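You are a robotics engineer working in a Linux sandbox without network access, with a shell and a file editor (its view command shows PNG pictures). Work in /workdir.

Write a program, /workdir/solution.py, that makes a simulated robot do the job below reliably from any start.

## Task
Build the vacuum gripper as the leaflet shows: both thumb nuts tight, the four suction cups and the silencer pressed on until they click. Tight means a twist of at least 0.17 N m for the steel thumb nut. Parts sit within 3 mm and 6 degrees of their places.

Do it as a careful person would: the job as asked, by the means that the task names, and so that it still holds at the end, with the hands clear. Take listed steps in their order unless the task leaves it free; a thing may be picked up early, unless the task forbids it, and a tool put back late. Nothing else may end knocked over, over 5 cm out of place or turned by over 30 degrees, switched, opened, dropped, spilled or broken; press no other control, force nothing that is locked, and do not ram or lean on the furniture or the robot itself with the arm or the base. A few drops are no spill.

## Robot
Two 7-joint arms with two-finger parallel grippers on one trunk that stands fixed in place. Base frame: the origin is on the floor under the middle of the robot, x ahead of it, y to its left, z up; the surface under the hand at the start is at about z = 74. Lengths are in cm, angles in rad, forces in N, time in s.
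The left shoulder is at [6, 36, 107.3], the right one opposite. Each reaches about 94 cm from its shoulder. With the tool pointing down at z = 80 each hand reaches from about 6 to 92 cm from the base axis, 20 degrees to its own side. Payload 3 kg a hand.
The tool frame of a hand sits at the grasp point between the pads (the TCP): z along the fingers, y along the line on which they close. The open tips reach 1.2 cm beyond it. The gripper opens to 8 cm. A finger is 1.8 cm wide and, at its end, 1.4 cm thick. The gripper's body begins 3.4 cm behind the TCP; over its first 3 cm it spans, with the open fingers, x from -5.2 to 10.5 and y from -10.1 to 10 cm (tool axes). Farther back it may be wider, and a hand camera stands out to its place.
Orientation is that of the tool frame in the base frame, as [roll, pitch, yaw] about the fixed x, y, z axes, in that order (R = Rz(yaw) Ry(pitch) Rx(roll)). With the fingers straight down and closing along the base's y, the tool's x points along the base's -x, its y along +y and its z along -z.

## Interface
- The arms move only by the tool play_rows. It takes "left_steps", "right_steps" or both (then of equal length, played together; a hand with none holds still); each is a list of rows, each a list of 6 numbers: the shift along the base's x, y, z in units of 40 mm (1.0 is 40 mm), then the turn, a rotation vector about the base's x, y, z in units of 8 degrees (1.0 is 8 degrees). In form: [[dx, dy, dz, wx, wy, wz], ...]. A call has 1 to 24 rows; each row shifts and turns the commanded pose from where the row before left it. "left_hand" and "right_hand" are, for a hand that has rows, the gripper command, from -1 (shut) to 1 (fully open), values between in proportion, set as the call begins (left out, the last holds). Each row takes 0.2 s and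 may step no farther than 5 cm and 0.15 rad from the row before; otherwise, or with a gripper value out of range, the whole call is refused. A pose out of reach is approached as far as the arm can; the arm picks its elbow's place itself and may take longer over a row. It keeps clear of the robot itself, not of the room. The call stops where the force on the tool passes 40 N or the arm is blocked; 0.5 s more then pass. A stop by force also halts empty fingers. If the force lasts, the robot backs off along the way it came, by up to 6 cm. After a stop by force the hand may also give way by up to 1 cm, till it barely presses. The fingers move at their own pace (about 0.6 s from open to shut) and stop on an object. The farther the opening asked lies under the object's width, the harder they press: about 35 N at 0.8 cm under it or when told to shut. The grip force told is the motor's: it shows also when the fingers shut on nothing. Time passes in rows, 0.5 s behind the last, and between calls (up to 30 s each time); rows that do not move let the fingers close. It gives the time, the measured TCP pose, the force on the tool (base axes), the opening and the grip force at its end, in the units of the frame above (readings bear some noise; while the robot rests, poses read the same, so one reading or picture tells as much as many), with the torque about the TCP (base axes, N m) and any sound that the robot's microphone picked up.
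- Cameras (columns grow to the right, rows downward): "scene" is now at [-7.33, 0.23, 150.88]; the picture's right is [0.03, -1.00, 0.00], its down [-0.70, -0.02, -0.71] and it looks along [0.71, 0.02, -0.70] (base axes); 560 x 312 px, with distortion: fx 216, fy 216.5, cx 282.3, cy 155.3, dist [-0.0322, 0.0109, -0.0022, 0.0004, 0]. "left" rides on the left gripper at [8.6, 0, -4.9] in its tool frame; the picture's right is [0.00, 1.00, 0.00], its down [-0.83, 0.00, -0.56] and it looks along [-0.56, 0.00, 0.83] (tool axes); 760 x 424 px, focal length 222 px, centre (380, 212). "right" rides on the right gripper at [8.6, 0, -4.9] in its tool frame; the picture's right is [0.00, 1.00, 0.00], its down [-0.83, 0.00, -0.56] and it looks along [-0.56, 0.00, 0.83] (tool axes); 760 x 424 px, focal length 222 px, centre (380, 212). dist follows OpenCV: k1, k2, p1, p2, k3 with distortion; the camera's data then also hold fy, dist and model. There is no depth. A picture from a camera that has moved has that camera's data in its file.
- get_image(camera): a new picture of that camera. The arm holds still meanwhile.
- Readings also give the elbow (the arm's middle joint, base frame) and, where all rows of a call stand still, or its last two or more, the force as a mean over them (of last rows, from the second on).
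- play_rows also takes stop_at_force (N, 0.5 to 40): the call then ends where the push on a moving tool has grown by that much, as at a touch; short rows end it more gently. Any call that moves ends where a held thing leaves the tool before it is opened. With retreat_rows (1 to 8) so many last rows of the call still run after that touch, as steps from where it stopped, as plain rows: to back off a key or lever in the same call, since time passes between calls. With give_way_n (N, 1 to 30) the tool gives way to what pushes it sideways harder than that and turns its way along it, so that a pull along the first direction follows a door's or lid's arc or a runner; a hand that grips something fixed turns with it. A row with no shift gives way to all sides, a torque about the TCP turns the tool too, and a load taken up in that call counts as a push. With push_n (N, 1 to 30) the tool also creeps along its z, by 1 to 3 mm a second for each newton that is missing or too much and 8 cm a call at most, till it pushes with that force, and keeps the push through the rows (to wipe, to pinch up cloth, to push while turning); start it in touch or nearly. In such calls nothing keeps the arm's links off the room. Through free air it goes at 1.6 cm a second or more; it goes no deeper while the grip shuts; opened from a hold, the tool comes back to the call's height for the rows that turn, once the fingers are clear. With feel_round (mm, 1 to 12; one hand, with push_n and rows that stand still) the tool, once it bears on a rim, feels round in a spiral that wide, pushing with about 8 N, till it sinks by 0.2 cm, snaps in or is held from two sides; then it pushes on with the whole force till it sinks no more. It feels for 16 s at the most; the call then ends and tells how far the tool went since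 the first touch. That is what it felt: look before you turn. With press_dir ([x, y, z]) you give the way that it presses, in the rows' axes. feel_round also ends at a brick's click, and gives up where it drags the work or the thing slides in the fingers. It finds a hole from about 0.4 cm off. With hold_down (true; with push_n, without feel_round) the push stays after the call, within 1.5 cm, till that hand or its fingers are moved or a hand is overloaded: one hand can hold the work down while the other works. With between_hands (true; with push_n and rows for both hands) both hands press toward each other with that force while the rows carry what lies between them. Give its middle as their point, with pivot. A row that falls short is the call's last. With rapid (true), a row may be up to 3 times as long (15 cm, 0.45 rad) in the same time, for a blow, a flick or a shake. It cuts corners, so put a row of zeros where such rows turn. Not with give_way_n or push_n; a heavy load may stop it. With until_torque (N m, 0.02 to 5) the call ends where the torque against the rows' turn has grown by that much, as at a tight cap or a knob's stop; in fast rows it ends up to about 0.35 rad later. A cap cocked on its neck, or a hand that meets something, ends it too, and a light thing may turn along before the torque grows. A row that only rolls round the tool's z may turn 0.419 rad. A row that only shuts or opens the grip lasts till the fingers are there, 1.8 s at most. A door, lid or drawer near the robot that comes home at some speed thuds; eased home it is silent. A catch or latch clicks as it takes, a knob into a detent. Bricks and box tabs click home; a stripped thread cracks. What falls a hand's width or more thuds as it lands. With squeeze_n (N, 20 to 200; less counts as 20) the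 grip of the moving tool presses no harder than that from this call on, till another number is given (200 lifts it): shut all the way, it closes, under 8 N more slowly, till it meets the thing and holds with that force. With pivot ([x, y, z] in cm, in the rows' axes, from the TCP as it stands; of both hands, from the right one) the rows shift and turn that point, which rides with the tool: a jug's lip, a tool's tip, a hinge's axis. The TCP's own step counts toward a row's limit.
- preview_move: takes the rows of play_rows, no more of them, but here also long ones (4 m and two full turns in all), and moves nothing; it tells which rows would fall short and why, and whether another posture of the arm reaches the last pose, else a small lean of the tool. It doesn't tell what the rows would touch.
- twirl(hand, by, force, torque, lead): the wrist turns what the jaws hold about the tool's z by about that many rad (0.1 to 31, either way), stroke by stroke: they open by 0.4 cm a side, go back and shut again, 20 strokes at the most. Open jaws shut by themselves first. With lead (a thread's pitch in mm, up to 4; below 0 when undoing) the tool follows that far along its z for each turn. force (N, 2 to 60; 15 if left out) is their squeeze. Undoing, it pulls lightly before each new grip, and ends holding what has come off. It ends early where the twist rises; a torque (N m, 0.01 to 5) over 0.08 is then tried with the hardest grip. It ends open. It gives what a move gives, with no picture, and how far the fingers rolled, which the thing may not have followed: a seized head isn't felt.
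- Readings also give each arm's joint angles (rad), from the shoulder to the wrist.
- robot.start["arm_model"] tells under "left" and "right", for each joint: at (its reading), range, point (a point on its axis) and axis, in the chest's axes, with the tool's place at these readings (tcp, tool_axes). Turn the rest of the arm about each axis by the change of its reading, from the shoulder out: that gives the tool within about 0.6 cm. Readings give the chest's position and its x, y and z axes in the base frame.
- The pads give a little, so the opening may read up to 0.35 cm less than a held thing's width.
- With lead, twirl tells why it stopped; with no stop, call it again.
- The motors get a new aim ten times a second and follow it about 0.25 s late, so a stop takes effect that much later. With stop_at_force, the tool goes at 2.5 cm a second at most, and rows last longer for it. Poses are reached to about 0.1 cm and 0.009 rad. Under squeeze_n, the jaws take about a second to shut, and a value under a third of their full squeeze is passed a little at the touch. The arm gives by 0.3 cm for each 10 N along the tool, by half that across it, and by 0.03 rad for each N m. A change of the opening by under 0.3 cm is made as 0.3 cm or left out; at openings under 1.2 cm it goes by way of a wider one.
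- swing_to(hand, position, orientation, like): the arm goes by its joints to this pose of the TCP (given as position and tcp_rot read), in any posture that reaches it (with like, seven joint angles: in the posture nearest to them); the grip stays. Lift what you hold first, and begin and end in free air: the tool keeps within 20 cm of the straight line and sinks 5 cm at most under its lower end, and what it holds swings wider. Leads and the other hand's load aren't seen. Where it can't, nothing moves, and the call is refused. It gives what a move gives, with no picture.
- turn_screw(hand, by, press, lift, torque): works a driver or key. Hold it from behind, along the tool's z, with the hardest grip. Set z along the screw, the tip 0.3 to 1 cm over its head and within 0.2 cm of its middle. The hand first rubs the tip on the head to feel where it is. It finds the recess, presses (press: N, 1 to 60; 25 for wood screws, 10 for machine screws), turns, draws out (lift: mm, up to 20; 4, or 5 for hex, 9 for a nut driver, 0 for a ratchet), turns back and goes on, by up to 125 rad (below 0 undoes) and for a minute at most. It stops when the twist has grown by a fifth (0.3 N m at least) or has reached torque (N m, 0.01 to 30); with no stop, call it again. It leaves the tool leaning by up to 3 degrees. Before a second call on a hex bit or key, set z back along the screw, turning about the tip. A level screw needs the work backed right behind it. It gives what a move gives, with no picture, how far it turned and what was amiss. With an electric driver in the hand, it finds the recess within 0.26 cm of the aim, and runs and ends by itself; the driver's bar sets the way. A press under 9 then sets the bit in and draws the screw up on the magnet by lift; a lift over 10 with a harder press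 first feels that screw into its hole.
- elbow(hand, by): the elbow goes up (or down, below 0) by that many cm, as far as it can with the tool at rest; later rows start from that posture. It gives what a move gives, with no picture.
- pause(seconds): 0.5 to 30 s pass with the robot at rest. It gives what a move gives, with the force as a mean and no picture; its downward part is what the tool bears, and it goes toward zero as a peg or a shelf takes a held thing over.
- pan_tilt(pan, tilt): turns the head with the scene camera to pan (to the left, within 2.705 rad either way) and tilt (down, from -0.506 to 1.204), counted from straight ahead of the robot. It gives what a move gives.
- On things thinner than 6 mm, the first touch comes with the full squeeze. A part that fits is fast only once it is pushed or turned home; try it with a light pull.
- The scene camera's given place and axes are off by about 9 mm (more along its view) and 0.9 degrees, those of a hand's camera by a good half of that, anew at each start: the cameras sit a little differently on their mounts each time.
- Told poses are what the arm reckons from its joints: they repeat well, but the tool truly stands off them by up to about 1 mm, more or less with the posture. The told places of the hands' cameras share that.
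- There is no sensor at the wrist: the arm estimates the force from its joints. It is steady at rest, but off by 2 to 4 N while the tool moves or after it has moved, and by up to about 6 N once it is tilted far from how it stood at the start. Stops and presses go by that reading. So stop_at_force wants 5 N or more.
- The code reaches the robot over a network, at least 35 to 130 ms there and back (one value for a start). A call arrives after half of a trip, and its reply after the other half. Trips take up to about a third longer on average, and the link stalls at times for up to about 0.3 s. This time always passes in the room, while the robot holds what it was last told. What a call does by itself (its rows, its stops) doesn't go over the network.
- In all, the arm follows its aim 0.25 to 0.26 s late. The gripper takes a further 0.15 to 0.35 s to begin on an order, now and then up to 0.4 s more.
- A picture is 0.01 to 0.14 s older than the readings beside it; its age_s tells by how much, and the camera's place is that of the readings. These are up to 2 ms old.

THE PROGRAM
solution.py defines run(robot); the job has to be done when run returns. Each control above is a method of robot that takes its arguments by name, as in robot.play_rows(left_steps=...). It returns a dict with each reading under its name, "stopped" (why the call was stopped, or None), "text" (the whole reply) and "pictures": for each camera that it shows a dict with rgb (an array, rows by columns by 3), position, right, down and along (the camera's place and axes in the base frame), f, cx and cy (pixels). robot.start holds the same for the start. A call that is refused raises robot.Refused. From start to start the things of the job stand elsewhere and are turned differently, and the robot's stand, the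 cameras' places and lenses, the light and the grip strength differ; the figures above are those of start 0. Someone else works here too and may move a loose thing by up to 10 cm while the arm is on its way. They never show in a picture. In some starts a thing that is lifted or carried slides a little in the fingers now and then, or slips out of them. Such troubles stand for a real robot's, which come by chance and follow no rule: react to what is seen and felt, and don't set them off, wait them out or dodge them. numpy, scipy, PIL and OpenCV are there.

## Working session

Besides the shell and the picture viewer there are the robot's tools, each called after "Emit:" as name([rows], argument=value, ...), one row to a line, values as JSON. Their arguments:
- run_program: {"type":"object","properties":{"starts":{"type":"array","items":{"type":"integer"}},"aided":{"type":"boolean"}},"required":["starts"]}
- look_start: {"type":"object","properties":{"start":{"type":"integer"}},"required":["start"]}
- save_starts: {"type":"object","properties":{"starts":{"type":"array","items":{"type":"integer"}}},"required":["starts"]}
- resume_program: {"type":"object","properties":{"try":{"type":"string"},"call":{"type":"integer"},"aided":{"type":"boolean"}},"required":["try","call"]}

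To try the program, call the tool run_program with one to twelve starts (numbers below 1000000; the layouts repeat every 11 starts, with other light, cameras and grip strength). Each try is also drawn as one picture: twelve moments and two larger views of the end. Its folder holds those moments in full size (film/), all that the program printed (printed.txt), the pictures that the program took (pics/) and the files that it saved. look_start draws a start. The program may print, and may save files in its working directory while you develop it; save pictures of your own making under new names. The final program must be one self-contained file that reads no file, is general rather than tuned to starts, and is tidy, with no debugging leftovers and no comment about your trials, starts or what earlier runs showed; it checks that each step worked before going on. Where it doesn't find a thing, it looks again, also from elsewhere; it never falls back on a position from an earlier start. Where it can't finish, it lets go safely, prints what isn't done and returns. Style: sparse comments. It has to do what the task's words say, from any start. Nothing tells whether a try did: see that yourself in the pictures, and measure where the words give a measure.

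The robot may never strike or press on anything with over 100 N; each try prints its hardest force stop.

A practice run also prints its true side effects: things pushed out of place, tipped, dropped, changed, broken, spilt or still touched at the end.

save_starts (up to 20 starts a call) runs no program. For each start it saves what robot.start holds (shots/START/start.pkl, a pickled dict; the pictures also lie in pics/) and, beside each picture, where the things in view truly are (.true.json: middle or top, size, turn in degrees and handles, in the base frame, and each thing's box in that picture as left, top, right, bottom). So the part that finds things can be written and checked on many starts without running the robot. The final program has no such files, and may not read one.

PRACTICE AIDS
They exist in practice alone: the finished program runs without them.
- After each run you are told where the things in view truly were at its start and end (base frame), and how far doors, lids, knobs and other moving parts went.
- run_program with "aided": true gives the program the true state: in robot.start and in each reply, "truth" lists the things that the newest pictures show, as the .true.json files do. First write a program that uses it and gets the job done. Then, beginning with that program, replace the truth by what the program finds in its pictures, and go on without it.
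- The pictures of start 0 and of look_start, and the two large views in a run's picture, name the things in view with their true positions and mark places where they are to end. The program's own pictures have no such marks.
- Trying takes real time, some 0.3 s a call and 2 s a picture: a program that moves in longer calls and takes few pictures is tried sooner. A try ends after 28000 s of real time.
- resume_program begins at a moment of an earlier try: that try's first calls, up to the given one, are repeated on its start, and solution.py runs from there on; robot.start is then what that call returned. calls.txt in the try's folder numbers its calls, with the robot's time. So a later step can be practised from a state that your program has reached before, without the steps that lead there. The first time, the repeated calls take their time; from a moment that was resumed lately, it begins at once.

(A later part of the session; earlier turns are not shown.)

```bash
cd /workdir; wc -l dev/*.py
```

```text
    11 dev/aim.py
    41 dev/ba0.py
    48 dev/base.py
    10 dev/build.py
    23 dev/c1.py
    13 dev/calls.py
    11 dev/d1.py
    25 dev/d10.py
    11 dev/d2.py
     9 dev/d3.py
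     5 dev/d4.py
     6 dev/d5.py
     7 dev/d6.py
     6 dev/d7.py
    18 dev/d8.py
    25 dev/d9.py
    11 dev/e_drag.py
    18 dev/e_elbow.py
    21 dev/e_hand.py
    15 dev/e_meet.py
     8 dev/ed.py
    22 dev/exp.py
   121 dev/fit0.py
    46 dev/hooks.py
    18 dev/lib.py
    33 dev/mock.py
     8 dev/mont.py
     8 dev/nuts.py
   265 dev/p1_motion.py
   192 dev/p2_shapes.py
   206 dev/p3_vision.py
   419 dev/p4_find.py
   253 dev/p5_plan.py
   436 dev/p6_job.py
    30 dev/plot.py
    13 dev/t1.py
    21 dev/t2.py
    15 dev/t3.py
    29 dev/t4.py
    26 dev/t5.py
    22 dev/t6.py
    21 dev/t7.py
    13 dev/t8.py
    21 dev/t9.py
     7 dev/truth.py
    10 dev/v1.py
     6 dev/v2.py
    31 dev/vw.py
    39 dev/x_drop.py
    54 dev/x_nut.py
  2727 total
```

```bash
cd /workdir/dev; cat p1_motion.py p2_shapes.py
```

```text
"""Builds the vacuum gripper: stems, clamp bars, thumb nuts, suction cups, silencer. Lengths in cm."""
import copy
import heapq
import itertools

import cv2
import numpy as np
from scipy import ndimage
from scipy.optimize import least_squares
from scipy.spatial.transform import Rotation

X, Y, Z = np.eye(3)
DOWN = np.diag([-1.0, 1.0, -1.0])
SIDES = ("left", "right")
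TABLE = 74.0
TIP = 1.2
WRIST = 6.5


class Trouble(Exception):
    """A step went wrong; the bench is looked over again before going on."""


# ---------------------------------------------------------------- geometry

def unit(v):
    return v / np.maximum(np.linalg.norm(v, axis=-1, keepdims=True), 1e-9)


def rot(v):
    return cv2.Rodrigues(np.asarray(v, float))[0]


def rotvec(R):
    return Rotation.from_matrix(R).as_rotvec()


def pose(R=np.eye(3), p=(0, 0, 0)):
    T = np.eye(4)
    T[:3, :3], T[:3, 3] = R, p
    return T


def inv(T):
    return pose(T[:3, :3].T, -T[:3, :3].T @ T[:3, 3])


def apply(T, points):
    return np.asarray(points, float) @ T[:3, :3].T + T[:3, 3]


def shifted(T, d):
    return pose(T[:3, :3], T[:3, 3] + d)


def at_height(T, z):
    return shifted(T, Z * (z - T[2, 3]))


def backed(T, d):
    return shifted(T, -d * T[:3, 2])


def turned(T, v, about):
    R = rot(v)
    return pose(R @ T[:3, :3], R @ (T[:3, 3] - about) + about)


def swing(a, b):
    """Rotation vector of the shortest turn from direction a to b."""
    c = np.cross(a, b)
    return unit(c) * np.arctan2(np.linalg.norm(c), a @ b)


def tool(p, yaw=0.0, pitch=0.0, roll=0.0):
    """Tool pose; a pitch above 0 lowers the camera's side."""
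    return pose(rot(Z * yaw) @ rot(-Y * pitch) @ rot(X * roll) @ DOWN, p)


def heading(v):
    return np.arctan2(v[1], v[0])


def wrap(a):
    return (a + np.pi) % (2 * np.pi) - np.pi


# ---------------------------------------------------------------- arms

class Arm:
    def __init__(self, bot, side):
        start = bot.robot.start
        model = start["arm_model"][side]
        points, z = np.array(model["point"]), np.array(model["tool_axes"])[2]
        hand = np.array(model["tcp"]) - points[4]
        self.bot, self.side = bot, side
        self.shoulder = np.array(start["chest position"]) + points[1]
        self.out = np.sign(self.shoulder[1])
        self.upper, self.fore = np.linalg.norm(points[3] - points[1]), np.linalg.norm(points[4] - points[3])
        self.drop = hand @ z
        self.offset = np.linalg.norm(hand - self.drop * z)
        self.sense = -np.sign(np.array(model["axis"][6]) @ z)
        self.limits = model["range"][6]
        self.stroke = self.limits[1] - self.limits[0] - 0.5
        self.rest = tool([58, 54 * self.out, 95])
        self.camera = Camera()
        self.posture = start[f"{side}_joint angles"]
        self.width = 8.0
        self.held = None

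    def read(self, name):
        return self.bot.reading[f"{self.side}_{name}"]

    @property
    def pose(self):
        return pose(Rotation.from_euler("xyz", self.read("tcp_rot")).as_matrix(), self.read("position"))

    @property
    def parked(self):
        return np.linalg.norm(self.pose[:3, 3] - self.rest[:3, 3]) < 2

    @property
    def twisted(self):
        """Whether the upper arm has turned far from its first posture."""
        return abs(self.read("joint angles")[2] - self.posture[2]) > 1.1

    def wrist(self, T):
        """Wrist point, reach to spare and last joint's angle for tool poses T."""
        z = T[..., :3, 2]
        flange = T[..., :3, 3] - self.drop * z
        u = flange - self.shoulder
        u = unit(u - z * (u * z).sum(-1, keepdims=True))
        point = flange - self.offset * u
        x = -T[..., :3, 0]
        angle = self.sense * np.arctan2((np.cross(u, x) * -z).sum(-1), (u * x).sum(-1))
        middle = np.mean(self.limits)
        spare = self.upper + self.fore - np.linalg.norm(point - self.shoulder, axis=-1)
        return point, spare, wrap(angle - middle) + middle

    def bend(self, T):
        """The angle between the forearm and the tool while the elbow is up."""
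        line = self.wrist(T)[0] - self.shoulder
        d = np.linalg.norm(line, axis=-1)
        elbow = np.arccos(np.clip((self.fore ** 2 + d ** 2 - self.upper ** 2) / (2 * self.fore * d), -1, 1))
        return np.arccos((unit(line) * T[..., :3, 2]).sum(-1)) - elbow

    def strain(self, T, spare=0.8):
        """A cost for tool poses T that grows toward the arm's limits and is infinite beyond them."""
        _, left, angle = self.wrist(T)
        room, bend = np.minimum(angle - self.limits[0], self.limits[1] - angle), self.bend(T)
        cost = 0.6 * np.maximum(2.5 - left, 0) + 3 * np.maximum(0.8 - left, 0) + np.maximum(0.7 - room, 0)
        possible = (left > spare) & (room > 0.2) & (bend > -0.1) & (T[..., 1, 3] * self.out > -21)
        return np.where(possible, cost + 2 * np.maximum(0.3 - bend, 0), np.inf)

    def gets_to(self, points, spare=1.2):
        """Whether the tool reaches these points while it points down."""
        T = np.broadcast_to(tool((0, 0, 0)), (*points.shape[:-1], 4, 4)).copy()
        T[..., :3, 3] = points
        return (self.wrist(T)[1] > spare) & (points[..., 1] * self.out > -20)

    def between(self, A, B, step=4.8, turn=0.4):
        """Poses from A to B, rolling the way round that the last joint allows."""
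        lean = swing(A[:3, 2], B[:3, 2])
        rest = A[:3, :3].T @ rot(-lean) @ B[:3, :3]
        roll = np.arctan2(rest[1, 0], rest[0, 0])
        if abs(roll) > 0.3:
            wanted = self.sense * (self.wrist(A)[2] - self.wrist(B)[2])
            roll = wanted + wrap(roll - wanted)
        shift = B[:3, 3] - A[:3, 3]
        n = max(1, int(np.ceil(max(np.linalg.norm(shift) / step, np.hypot(roll, np.linalg.norm(lean)) / turn))))
        return [pose(rot(lean * f) @ A[:3, :3] @ rot(Z * roll * f), A[:3, 3] + shift * f)
                for f in np.arange(1, n + 1) / n]

    def route(self, *goals, step=4.8, wait=0, settle=0):
        """Poses through the goals, with a short rest at each corner."""
        poses = [self.pose] * (1 + wait)
        for goal in goals:
            if len(poses) > 1 + wait and np.allclose(goal, poses[-1], atol=0.02):
                continue
            poses += [poses[-1]] * (len(poses) > 1 + wait) + self.between(poses[-1], goal, step)
        return poses + [poses[-1]] * settle

    def move(self, *goals, width=None, step=4.8, wait=0, settle=0, **options):
        return self.bot.play({self: self.route(*goals, step=step, wait=wait, settle=settle)}, {self: width}, **options)

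    def shift(self, d, **options):
        return self.move(shifted(self.pose, d), **options)

    def stroke_left(self, T):
        """How far the upright tool can still turn clockwise from T."""
        return self.sense * (self.wrist(T)[2] - np.mean(self.limits)) + self.stroke / 2

    def twist(self, angle, push, step=0.4):
        """Shuts the fingers, bears down and turns clockwise."""
        T, n = shifted(self.pose, -push * Z), int(np.ceil(angle / step))
        turns = [turned(T, -Z * angle * k / n, T[:3, 3]) for k in range(n + 1)]
        return self.bot.play({self: [self.pose] * 5 + turns + turns[-1:] * 2}, {self: 0}, rapid=False)

    def swing_to(self, T):
        """Goes to a pose in free air by the joints, back into the first posture."""
        angles = Rotation.from_matrix(T[:3, :3]).as_euler("xyz").tolist()
        self.bot.note(self.bot.robot.swing_to(hand=self.side, position=T[:3, 3].tolist(), orientation=angles,
                                              like=self.posture))

    def trim(self, goal):
        """Takes out what the last move missed of its goal."""
        for _ in range(2):
            error = inv(self.pose) @ goal
            if np.linalg.norm(error[:3, 3]) > 0.035 or np.linalg.norm(rotvec(error[:3, :3])) > 0.008:
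                self.move(goal, settle=1)

    def grip(self, width):
        self.move(width=width, wait=1)
        return self.read("opening")

    def look(self):
        picture = self.bot.robot.get_image(camera=self.side)["pictures"][self.side]
        view = View(picture, self.camera, self.pose, self.read("opening"))
        keep(view, picture, self)  #dbg
        return view


class Bot:
    def __init__(self, robot):
        self.robot, self.reading = robot, robot.start
        self.arms = [Arm(self, side) for side in SIDES]
        self.sounds = ""

    def other(self, arm):
        return self.arms[arm is self.arms[0]]

    def note(self, reading):
        self.reading = reading
        self.sounds += " ".join(line for line in reading["text"].split("\n") if line.startswith("heard"))
        noted(self)  #dbg

    @staticmethod
    def rows(poses):
        return np.array([np.r_[(B[:3, 3] - A[:3, 3]) / 4, np.degrees(rotvec(B[:3, :3] @ A[:3, :3].T)) / 8]
                         for A, B in zip(poses, poses[1:])]).round(5)

    def can_play(self, arm, route):
        rows = self.rows(route[::len(route) // 24 + 1] + route[-1:])[:24]
        text = self.robot.preview_move(**{f"{arm.side}_steps": rows.tolist()})["text"]
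        self.calls += 1  #dbg
        if "short" in text: say(self, "  preview", arm.side, text[:300])  #dbg
        return "short" not in text

    def play(self, routes, widths=None, **options):
        """Runs the arms through their poses; returns why it stopped, if it did."""
        n = max(len(route) for route in routes.values())
        for first in range(0, n - 1, 24):
            call = {}
            for arm, route in routes.items():
                rows = self.rows((route + route[-1:] * (n - len(route)))[first:first + 25])
                call[f"{arm.side}_steps"] = rows.tolist()
                if np.radians(8) * np.linalg.norm(rows[:, 3:], axis=1).max() > 0.148:
                    call["rapid"] = True
                width = (widths or {}).get(arm)
                if width is not None and width != arm.width:
                    call[f"{arm.side}_hand"], arm.width = float(np.clip(width / 4 - 1, -1, 1)), width
            self.note(self.robot.play_rows(**{**call, **options}))
            if self.reading["stopped"]:
                return self.reading["stopped"]
        return None


# ---------------------------------------------------------------- shapes

SOCKETS = [(x, y) for y in (-2.9, 2.9) for x in (-4.6, 4.6)]
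STUDS = [(0, -2.9), (0, 2.9)]
PORT = (8.16, 0)
DECK = 1.8
ROUND = np.linspace(0, 2 * np.pi, 32, endpoint=False)


def radial(angles):
    return np.stack([np.cos(angles), np.sin(angles), 0 * angles], -1)


def grid(*axes):
    return np.stack(np.meshgrid(*axes, indexing="ij"), -1)


def box_distance(boxes, p):
    """Distance from points p to the nearest box (rows of low and high corner); below 0 inside."""
    nearest = np.inf
    for box in boxes:
        d = np.maximum(box[:3] - p, p - box[3:])
        outside = np.sqrt((np.maximum(d, 0) ** 2).sum(-1))
        nearest = np.minimum(nearest, np.where(outside > 0, outside, d.max(-1)))
    return nearest


def corners(boxes):
    return np.vstack([grid(*zip(box[:3], box[3:])).reshape(-1, 3) for box in boxes])


def box_surface(box, spacing):
    p = grid(*(np.linspace(a, b, 2 + int((b - a) / spacing)) for a, b in zip(box[:3], box[3:]))).reshape(-1, 3)
    return p[box_distance([box], p) > -1e-6]


def line_edges(a, b, n1, n2, crease=False, spacing=0.25):
    """Edge samples as rows of point, step along the edge, both faces' normals and crease flag."""
    n = max(1, int(round(np.linalg.norm(b - a) / spacing)))
    return np.array([np.r_[a + (b - a) * f, (b - a) / n, n1, n2, crease] for f in (np.arange(n) + 0.5) / n])


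def ring_edges(r, centre, n1=(0, 1), n2=(1, 0), crease=True):
    u = radial(ROUND)
    step = np.cross(Z, u) * r * ROUND[1]
    return np.c_[centre + r * u, step, n1[0] * u + n1[1] * Z, n2[0] * u + n2[1] * Z, np.full(len(u), crease)]


def outline_edges(corners, z, crease):
    corners = [np.array([x, y, z]) for x, y in corners]
    return np.vstack([line_edges(a, b, Z if z else -Z, unit(np.cross(b - a, Z)), crease)
                      for a, b in zip(corners, corners[1:] + corners[:1])])


class Shape:
    """A solid given by boxes or by a turned profile of (radius, height) pairs."""

    def __init__(self, boxes=(), profile=(), edges=None, coloured=9.0):
        self.boxes, self.profile, self.scale = np.array(boxes, float), np.array(profile, float), np.ones(3)
        if len(profile):
            r, h = self.profile.max(0)
            self.low, self.high = np.array([-r, -r, 0]), np.array([r, r, h])
        else:
            self.low, self.high = self.boxes[:, :3].min(0), self.boxes[:, 3:].max(0)
        self.middle, self.radius = (self.low + self.high) / 2, np.linalg.norm(self.high - self.low) / 2
        self.cloud = np.vstack([r * radial(ROUND[::3]) + z * Z for r, z in self.rings(0.5)] +
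                               [box_surface(box, 0.6) for box in self.boxes])
        self.edges = self.turned_edges() if edges is None else edges
        self.edges = self.edges[self.edges[:, 2] <= coloured]

    def rings(self, spacing):
        return [a + (b - a) * f for a, b in zip(self.profile, self.profile[1:]) if b[1] > a[1]
                for f in np.linspace(0, 1, 2 + int((b[1] - a[1]) / spacing))]

    def turned_edges(self):
        points = np.vstack([[0, 0], self.profile, [0, self.high[2]]])
        normals = unit(np.diff(points, axis=0)[:, ::-1] * [1, -1])
        rows = []
        for k, (r, z) in enumerate(self.profile):
            (r1, z1), (r2, z2) = normals[k], normals[k + 1]
            if r1 * z2 - z1 * r2 > 0:
                rows.append(ring_edges(r, z * Z, normals[k], normals[k + 1], False))
            far, top = points[k + 2]
            if top > z:
                rows += [line_edges(r * u + z * Z, far * u + top * Z, r2 * v + z2 * Z, r2 * w + z2 * Z)
                         for u, v, w in zip(*(radial(ROUND + d * ROUND[1]) for d in (0, -0.5, 0.5)))]
        return np.vstack(rows)

    def distance(self, p):
        if not len(self.profile):
            return box_distance(self.boxes, p)
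        p = p / self.scale
        radius = np.interp(p[..., 2], self.profile[:, 1], self.profile[:, 0])
        return np.maximum(np.hypot(p[..., 0], p[..., 1]) - radius, abs(p[..., 2] - self.middle[2]) - self.middle[2])

    def layer(self, inner, outer, spacing):
        """Points whose distance from the surface lies between inner and outer."""
        axes = [m + spacing * np.arange(-n, n + 1) for m, n in
                zip(self.middle, ((self.high - self.middle + max(outer, 0)) // spacing).astype(int))]
        p = grid(*axes).reshape(-1, 3)
        d = self.distance(p)
        return p[(d > inner) & (d <= outer)]


def manifold_shape():
    outline = [(-6.2, -4.5), (6.2, -4.5), (6.2, -1.6), (9.8, -1.6), (9.8, 1.6), (6.2, 1.6), (6.2, 4.5), (-6.2, 4.5)]
    boxes = [(-6.2, -4.5, 0, 6.2, 4.5, DECK), (6.2, -1.6, 0, 9.8, 1.6, DECK)]
    boxes += [(x - 0.3, y - 0.3, DECK, x + 0.3, y + 0.3, 4.4) for x, y in STUDS]
    edges = [outline_edges(outline, DECK, True), ring_edges(0.34, (*PORT, DECK))]
    edges += [ring_edges(0.89, (x, y, DECK)) for x, y in SOCKETS]
    return Shape(boxes, edges=np.vstack(edges))


def bar_shape():
    outline = [(-5.9, -1.1), (5.9, -1.1), (5.9, 1.1), (-5.9, 1.1)]
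    edges = [outline_edges(outline, z, False) for z in (0, 1)]
    edges += [ring_edges(r, (x, 0, 1)) for x, r in ((-4.6, 0.66), (0, 0.37), (4.6, 0.66))]
    return Shape([(-5.9, -1.1, 0, 5.9, 1.1, 1)], edges=np.vstack(edges))


def hand_boxes(opening):
    """Fingers, body, camera and wrist flange in the tool frame."""
    w = opening / 2
    finger = np.array([(-0.9, w, -0.6, 0.9, w + 1.45, TIP), (-1.0, w, -1.5, 1.0, w + 1.95, -0.6),
                       (-1.1, w, -3.4, 1.1, w + 2.65, -1.5)])
    body = [(-2.2, -10.2, -4.6, 2.2, 10.2, -3.4), (-3.2, -10.2, -11, 3.2, 10.2, -4.6), (-5.3, -2.2, -9, -3, 2.2, -4.8),
            (3, -1.6, -11, 11, 1.6, -3.8), (-4.5, -4.5, -16, 4.5, 4.5, -11)]
    return np.vstack([finger, finger[:, [0, 4, 2, 3, 1, 5]] * [1, -1, 1, 1, -1, 1], body])


SHAPES = {
    "manifold": manifold_shape(),
    "bar": bar_shape(),
    "stem": Shape(profile=[(0.68, 0), (0.79, 0.13), (0.79, 0.85), (0.6, 0.85), (0.6, 3.38), (0.39, 3.38), (0.39, 3.95),
                           (0.3, 4.3)], coloured=3.4),
    "cup": Shape(profile=[(0.66, 0), (0.74, 0.1), (0.74, 1.1), (1.03, 1.33), (0.62, 1.67), (1.2, 2.2)]),
    "silencer": Shape(profile=[(0.28, 0), (0.28, 1.2), (0.64, 1.2), (0.75, 1.35), (0.75, 3.1), (0.62, 3.3)]),
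    "nut": Shape(profile=[(0.7, 0), (0.7, 0.5), (1.25, 0.5), (1.25, 1.4)],
                 edges=np.vstack([ring_edges(r, z * Z, (0, 1 if z > 1 else -1))
                                  for r, z in ((1.25, 1.4), (0.32, 1.4), (1.25, 0.5), (0.32, 0))])),
}


def squashed(width):
    """A cup as it looks between fingers that close along its y."""
    shape = Shape(profile=SHAPES["cup"].profile)
    shape.scale = np.array([1, min(width / 2.3, 1), 1])
    shape.edges[:, :6] *= np.tile(shape.scale, 2)
    shape.edges[:, 6:12] = unit(shape.edges[:, 6:12].reshape(-1, 2, 3) / shape.scale).reshape(-1, 6)
    return shape


class Thing:
    def __init__(self, kind, T, shape=None, slots=()):
        self.kind, self.T, self.shape, self.slots = kind, T, shape or SHAPES[kind], slots
        self.support = self.score = self.moves = 0
        self.astray = False

    def at(self, T):
        other = Thing(self.kind, T, self.shape, self.slots)
        other.astray = self.astray
        return other

    def pieces(self, without=None):
        """The thing itself and whatever is mounted on it."""
        mounted = [slot.part(self) for slot in self.slots if slot.filled and slot is not without]
        return [Thing(self.kind, self.T) if self.slots else self] + mounted

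    @property
    def middle(self):
        return apply(self.T, self.shape.middle)

    @property
    def cloud(self):
        return apply(self.T, self.shape.cloud)

    @property
    def axis(self):
        return self.T[:3, 0 if self.kind == "bar" else 2]

    @property
    def upright(self):
        return self.T[2, 2] > 0.99

    @property
    def toppled(self):
        return self.T[2, 2] < 0.4

    def distance(self, points):
        return self.shape.distance(apply(inv(self.T), points))
```

```bash
cd /workdir/dev; cat p3_vision.py
```

```text
# ---------------------------------------------------------------- pictures

CONTRAST = {"stem": (-0.65, 0.35, 0.55), "cup": (-0.7, 0.5, 0.2), "silencer": (-0.6, 1.4, -0.8), "bar": (0, 1, 0)}
MOUNT_SPREAD = np.array([0.35, 0.35, 0.6] + [0.008] * 3)
FLAT = (0.5, 0.5, 0, 0, 0, 0.2)
LOOSE = (0.4, 0.4, 0.3, 0.15, 0.15, 0.2)
SEATED = (0.06, 0.06, 0.4, 0.02, 0.02, 0.01)


class Camera:
    """What is learnt about a hand camera: its mounting error and the table's colour in it."""

    def __init__(self):
        self.error, self.table = np.zeros(6), None


class View:
    def __init__(self, picture, camera, hand, opening):
        self.camera, self.hand, self.fingers = camera, hand, hand_boxes(opening)[:6]
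        self.told = pose(np.column_stack([picture[k] for k in ("right", "down", "along")]), picture["position"])
        self.f, self.centre = picture["f"], np.array([picture["cx"], picture["cy"]]) - 0.5
        self.image = cv2.GaussianBlur(picture["rgb"].astype(np.float32), (0, 0), 0.5)
        self.masks = self.classify()

    @property
    def T(self):
        return self.told @ pose(rot(self.camera.error[3:]), self.camera.error[:3])

    def project(self, points):
        c = apply(inv(self.T), points)
        return self.f * c[..., :2] / np.maximum(c[..., 2:], 0.5) + self.centre, c

    def back_project(self, pixels, z):
        T = self.T
        rays = np.c_[(pixels - self.centre) / self.f, np.ones(len(pixels))] @ T[:3, :3].T
        return T[:3, 3] + rays * ((z - T[2, 3]) / np.minimum(rays[:, 2], -1e-3))[:, None]

    def sample(self, image, pixels):
        """Values at the nearest pixels; 0 outside the picture."""
        x, y = (np.clip(pixels[..., k] + 0.5, 0, image.shape[1 - k] - 1).astype(int) for k in (0, 1))
        return image[y, x] * self.usable[y, x]

    def classify(self):
        usable = np.zeros(self.image.shape[:2], np.uint8)
        usable[3:-3, 3:-3] = 1
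        for box in self.fingers:
            corners = grid(*zip(box[:3] - [0.3, 0.3, 1.5], box[3:] + [0.6, 0.3, 0.3])).reshape(-1, 3)
            cv2.fillConvexPoly(usable, cv2.convexHull(self.project(apply(self.hand, corners))[0].astype(np.int32)), 0)
        usable[-12:] = 0
        self.usable = usable > 0
        log = np.log(cv2.GaussianBlur(self.image, (0, 0), 0.6) + 6)
        log[..., [0, 2]] -= log[..., 1:2]
        if self.camera.table is None:
            pixels = self.project(grid(np.arange(58, 92), np.arange(-40, 40), [TABLE]).reshape(-1, 3))[0]
            self.camera.table = np.median(log[tuple(pixels[self.sample(usable, pixels) > 0].astype(int).T[::-1])], 0)
        red, light, blue = np.moveaxis(log - self.camera.table, -1, 0)
        other = (red + blue > 0.17) | (abs(red - blue) > 0.17) | (light < -1.2)
        caps = (blue - red > 0.2) & (blue > 0.25)
        striped = cv2.dilate(caps.astype(np.uint8), np.ones((13, 13))) > 0
        slope = (cv2.Sobel(self.image, -1, 0, 1) - 1j * cv2.Sobel(self.image, -1, 1, 0)) * np.exp(4.8 - self.camera.table[1])
        along, strength = (ndimage.gaussian_filter(s.sum(2), 1.0) for s in (slope ** 2, abs(slope) ** 2))
        self.grain = (along / (strength + 3000)).astype(np.complex64)
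        return {"any": other, "nut": abs(self.grain), "cup": red > 0.5, "stem": (blue < -0.2) & (red < 0.5) & (red - blue > 0.3) & (light < 0.05),
                "silencer": striped & (blue > 0.1), "caps": caps,
                "bar": other & (light < -0.3) & (abs(red - blue) < 0.2)}

    def outline(self, thing, others):
        """The visible edge samples of a thing: points, pixels, outward normals, weights, crease flags."""
        R, eye, rows = thing.T[:3, :3], self.T[:3, 3], thing.shape.edges
        points = apply(thing.T, rows[:, :3])
        sight = unit(eye - points)
        front1, front2 = (((rows[:, k:k + 3] @ R.T) * sight).sum(1) > 0 for k in (6, 9))
        crease = rows[:, 12] > 0
        pixels, c = self.project(points)
        size = self.image.shape[1::-1]
        seen = np.where(crease, front1, front1 != front2) & (c[:, 2] > 3) & \
            ((pixels > 8) & (pixels < np.array(size) - 14)).all(1)
        rows, points, sight, pixels, crease = rows[seen], points[seen], sight[seen], pixels[seen], crease[seen]
        out = unit(rows[:, 6:9] + rows[:, 9:12]) @ R.T
        ray = points[:, None] + sight[:, None] * np.arange(0.3, 12, 0.3)[:, None]
        seen = box_distance(self.fingers, apply(inv(self.hand), ray)).min(1, initial=9) > 0.2
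        for other in others:
            if other is not thing and np.linalg.norm(other.middle - thing.middle) < 8 + other.shape.radius + thing.shape.radius:
                seen &= other.distance(ray).min(1, initial=9) > 0.08
        if len(thing.shape.profile):
            side = unit(out - sight * (out * sight).sum(1, keepdims=True))
            ray = (points + 0.07 * side)[:, None] + sight[:, None] * np.arange(-4, 4, 0.15)[:, None]
            seen &= crease | (thing.distance(ray).min(1, initial=9) > 0)
        step = self.project(points + rows[:, 3:6] @ R.T)[0] - pixels
        normal = unit(step[:, ::-1] * [1, -1])
        across = np.cross(rows[:, 3:6] @ R.T, sight)
        across *= np.sign((across * out).sum(1))[:, None]
        normal *= np.where(((self.project(points + 0.05 * unit(across))[0] - pixels) * normal).sum(1) < 0, -1, 1)[:, None]
        weight = np.minimum(np.linalg.norm(step, axis=1) / 4, 1)
        return [a[seen] for a in (points, pixels, normal, weight, crease)]

    def edge_offsets(self, thing, pixels, normals, crease, reach):
        """How far along the normals the picture's edges lie, and how clear they are."""
        t = np.arange(-reach - 1, reach + 1.01, 0.25)
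        at = (pixels[:, None] + t[:, None] * normals[:, None]).astype(np.float32)
        profile = cv2.remap(self.image, at[..., 0], at[..., 1], cv2.INTER_CUBIC)
        slope, t = (profile[:, 6:] - profile[:, :-6]) * np.exp(4.8 - self.camera.table[1]), t[3:-3]
        strength = np.linalg.norm(slope, axis=2)
        if thing.kind in CONTRAST:
            against_table = np.maximum(slope @ CONTRAST[thing.kind], 0.45 * strength * thing.astray)
            strength = np.where(crease[:, None], strength, against_table)
        n, j = np.arange(len(pixels)), (strength * np.exp(-0.5 * (t / reach) ** 2)).argmax(1)
        for _ in range(3):
            j = np.clip(j, 1, len(t) - 2)
            j = j + (strength[n, j + 1] > strength[n, j]) - 1 * (strength[n, j - 1] > strength[n, j])
        inside = (j > 0) & (j < len(t) - 1)
        j = np.clip(j, 1, len(t) - 2)
        a, b, c = (strength[n, j + d] for d in (-1, 0, 1))
        offset = t[j] + 0.25 * np.clip(0.5 * (a - c) / np.minimum(a - 2 * b + c, -1e-3), -1, 1)
        return offset, inside * np.clip((b - 3) / 10, 0, 1)


def fit(views, spreads, others=(), reaches=(5, 4, 3, 2, 2), calibrate=False, axes=np.eye(3)):
    """Moves things till their outlines lie on the pictures' edges; spreads gives each one's freedom."""
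    things = list(spreads)
    cameras = list({id(v.camera): v.camera for v in views}.values()) if calibrate else []
    others = [piece for t in others if t not in spreads for piece in t.pieces()]
    size = 6 * (len(things) + len(cameras))
    blocks = [slice(k, k + 6) for k in range(0, size, 6)]
    moved = np.concatenate([np.zeros(6 * len(things))] + [camera.error for camera in cameras])
    prior = np.diag(np.maximum(np.concatenate([*spreads.values()] + [MOUNT_SPREAD] * len(cameras)), 1e-5) ** -2.0)
    for reach in reaches:
        H, g, pieces = prior.copy(), prior @ moved, [thing.pieces() for thing in things]
        everything = sum(pieces, others)
        for k, thing in enumerate(things):
            good = total = 0.0
            for view, piece in itertools.product(views, pieces[k]):
                T = view.T
                if np.linalg.norm(thing.middle - T[:3, 3]) > (36 if calibrate else 60):
                    continue
                points, pixels, normals, weight, crease = view.outline(piece, everything)
                if len(points) < 6:
                    continue
                offset, clear = view.edge_offsets(piece, pixels, normals, crease, reach)
                weight = weight * (1 if piece.kind == thing.kind else 0.4)
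                good, total = good + (weight * clear) @ (abs(offset) < 1.1), total + weight.sum()
                c = view.project(points)[1]
                pull = np.c_[normals, -(normals * c[:, :2]).sum(1) / c[:, 2]] * view.f / c[:, 2:]
                world = pull @ T[:3, :3].T
                J, index = np.c_[world @ axes, np.cross(points - thing.middle, world) @ axes], np.r_[blocks[k]]
                if calibrate:
                    J = np.c_[J, -pull, -np.cross(c, pull)]
                    index = np.r_[index, blocks[len(things) + cameras.index(view.camera)]]
                w = weight * clear / (1 + (2.5 * offset / reach) ** 2) ** 2
                w *= min(1.0, 60 / max(w.sum(), 1))
                H[np.ix_(index, index)] += (J.T * w) @ J
                g[index] -= (J.T * w) @ offset
            thing.support = good / (total + 3)
        step = np.linalg.solve(H, -g)
        moved += step
        for thing, block in zip(things, blocks):
            thing.T = shifted(turned(thing.T, axes @ step[block][3:], thing.middle), axes @ step[block][:3])
        for camera, block in zip(cameras, blocks[len(things):]):
            camera.error += step[block]


def align_cameras(views):
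    """First guess of the mounting errors: coloured parts must lie in the same place in all views."""
    cameras = list({id(v.camera): v.camera for v in views}.values())
    blobs = []
    for view in views:
        found = []
        for label, (kind, height) in enumerate((("cup", 1.25), ("stem", 1.6), ("silencer", 0.75))):
            _, _, stats, centres = cv2.connectedComponentsWithStats(view.masks[kind].astype(np.uint8))
            for (x, y, w, h, area), pixel in zip(stats[1:], centres[1:]):
                p = view.back_project(pixel[None], TABLE + height)[0]
                far = np.linalg.norm(p - view.T[:3, 3])
                window = np.s_[max(y - 4, 0):y + h + 4, max(x - 4, 0):x + w + 4]
                alone = view.usable[window].all() and view.masks["any"][window].mean() < 0.75
                if alone and far < 42 and 1.0 < area * (far / view.f) ** 2 < 30:
                    found.append((*pixel, TABLE + height, label))
        blobs.append(np.array(found).reshape(-1, 4))
    label = np.concatenate([b[:, 3] for b in blobs])
    source = np.concatenate([np.full(len(b), k) for k, b in enumerate(blobs)])

    def places(x):
        for camera, error in zip(cameras, x.reshape(-1, 6)):
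            camera.error = error * MOUNT_SPREAD
        return np.vstack([v.back_project(b[:, :2], b[:, 2])[:, :2] for v, b in zip(views, blobs)])

    x = np.zeros(6 * len(cameras))
    for spread in (1.0, 0.6, 0.3):
        p = places(x)
        near = np.linalg.norm(p[:, None] - p, axis=2) < 2.5 * spread
        i, j = np.nonzero(near & (label[:, None] == label) & (source[:, None] < source))
        x = least_squares(lambda x: np.r_[np.subtract(*places(x)[[i, j]]).ravel() * 2 / spread, x], x,
                          loss="cauchy", max_nfev=15).x
    places(x)


def evidence(views, kinds, points):
    """For each kind, the share of the views in which the points look like it, and how well they are seen."""
    total, sums = 1e-9, [0.0] * len(kinds)
    for view in views:
        pixels, c = view.project(points)
        w = view.sample(view.usable, pixels) * (c[..., 2] > 3) * (20 / np.maximum(np.linalg.norm(c, axis=-1), 20)) ** 2
        total = total + w
        sums = [s + w * view.sample(view.masks[kind], pixels) for s, kind in zip(sums, kinds)]
    return [np.where(total > 0.15, s / total, np.nan).astype(np.float32) for s in sums] + [total]
```

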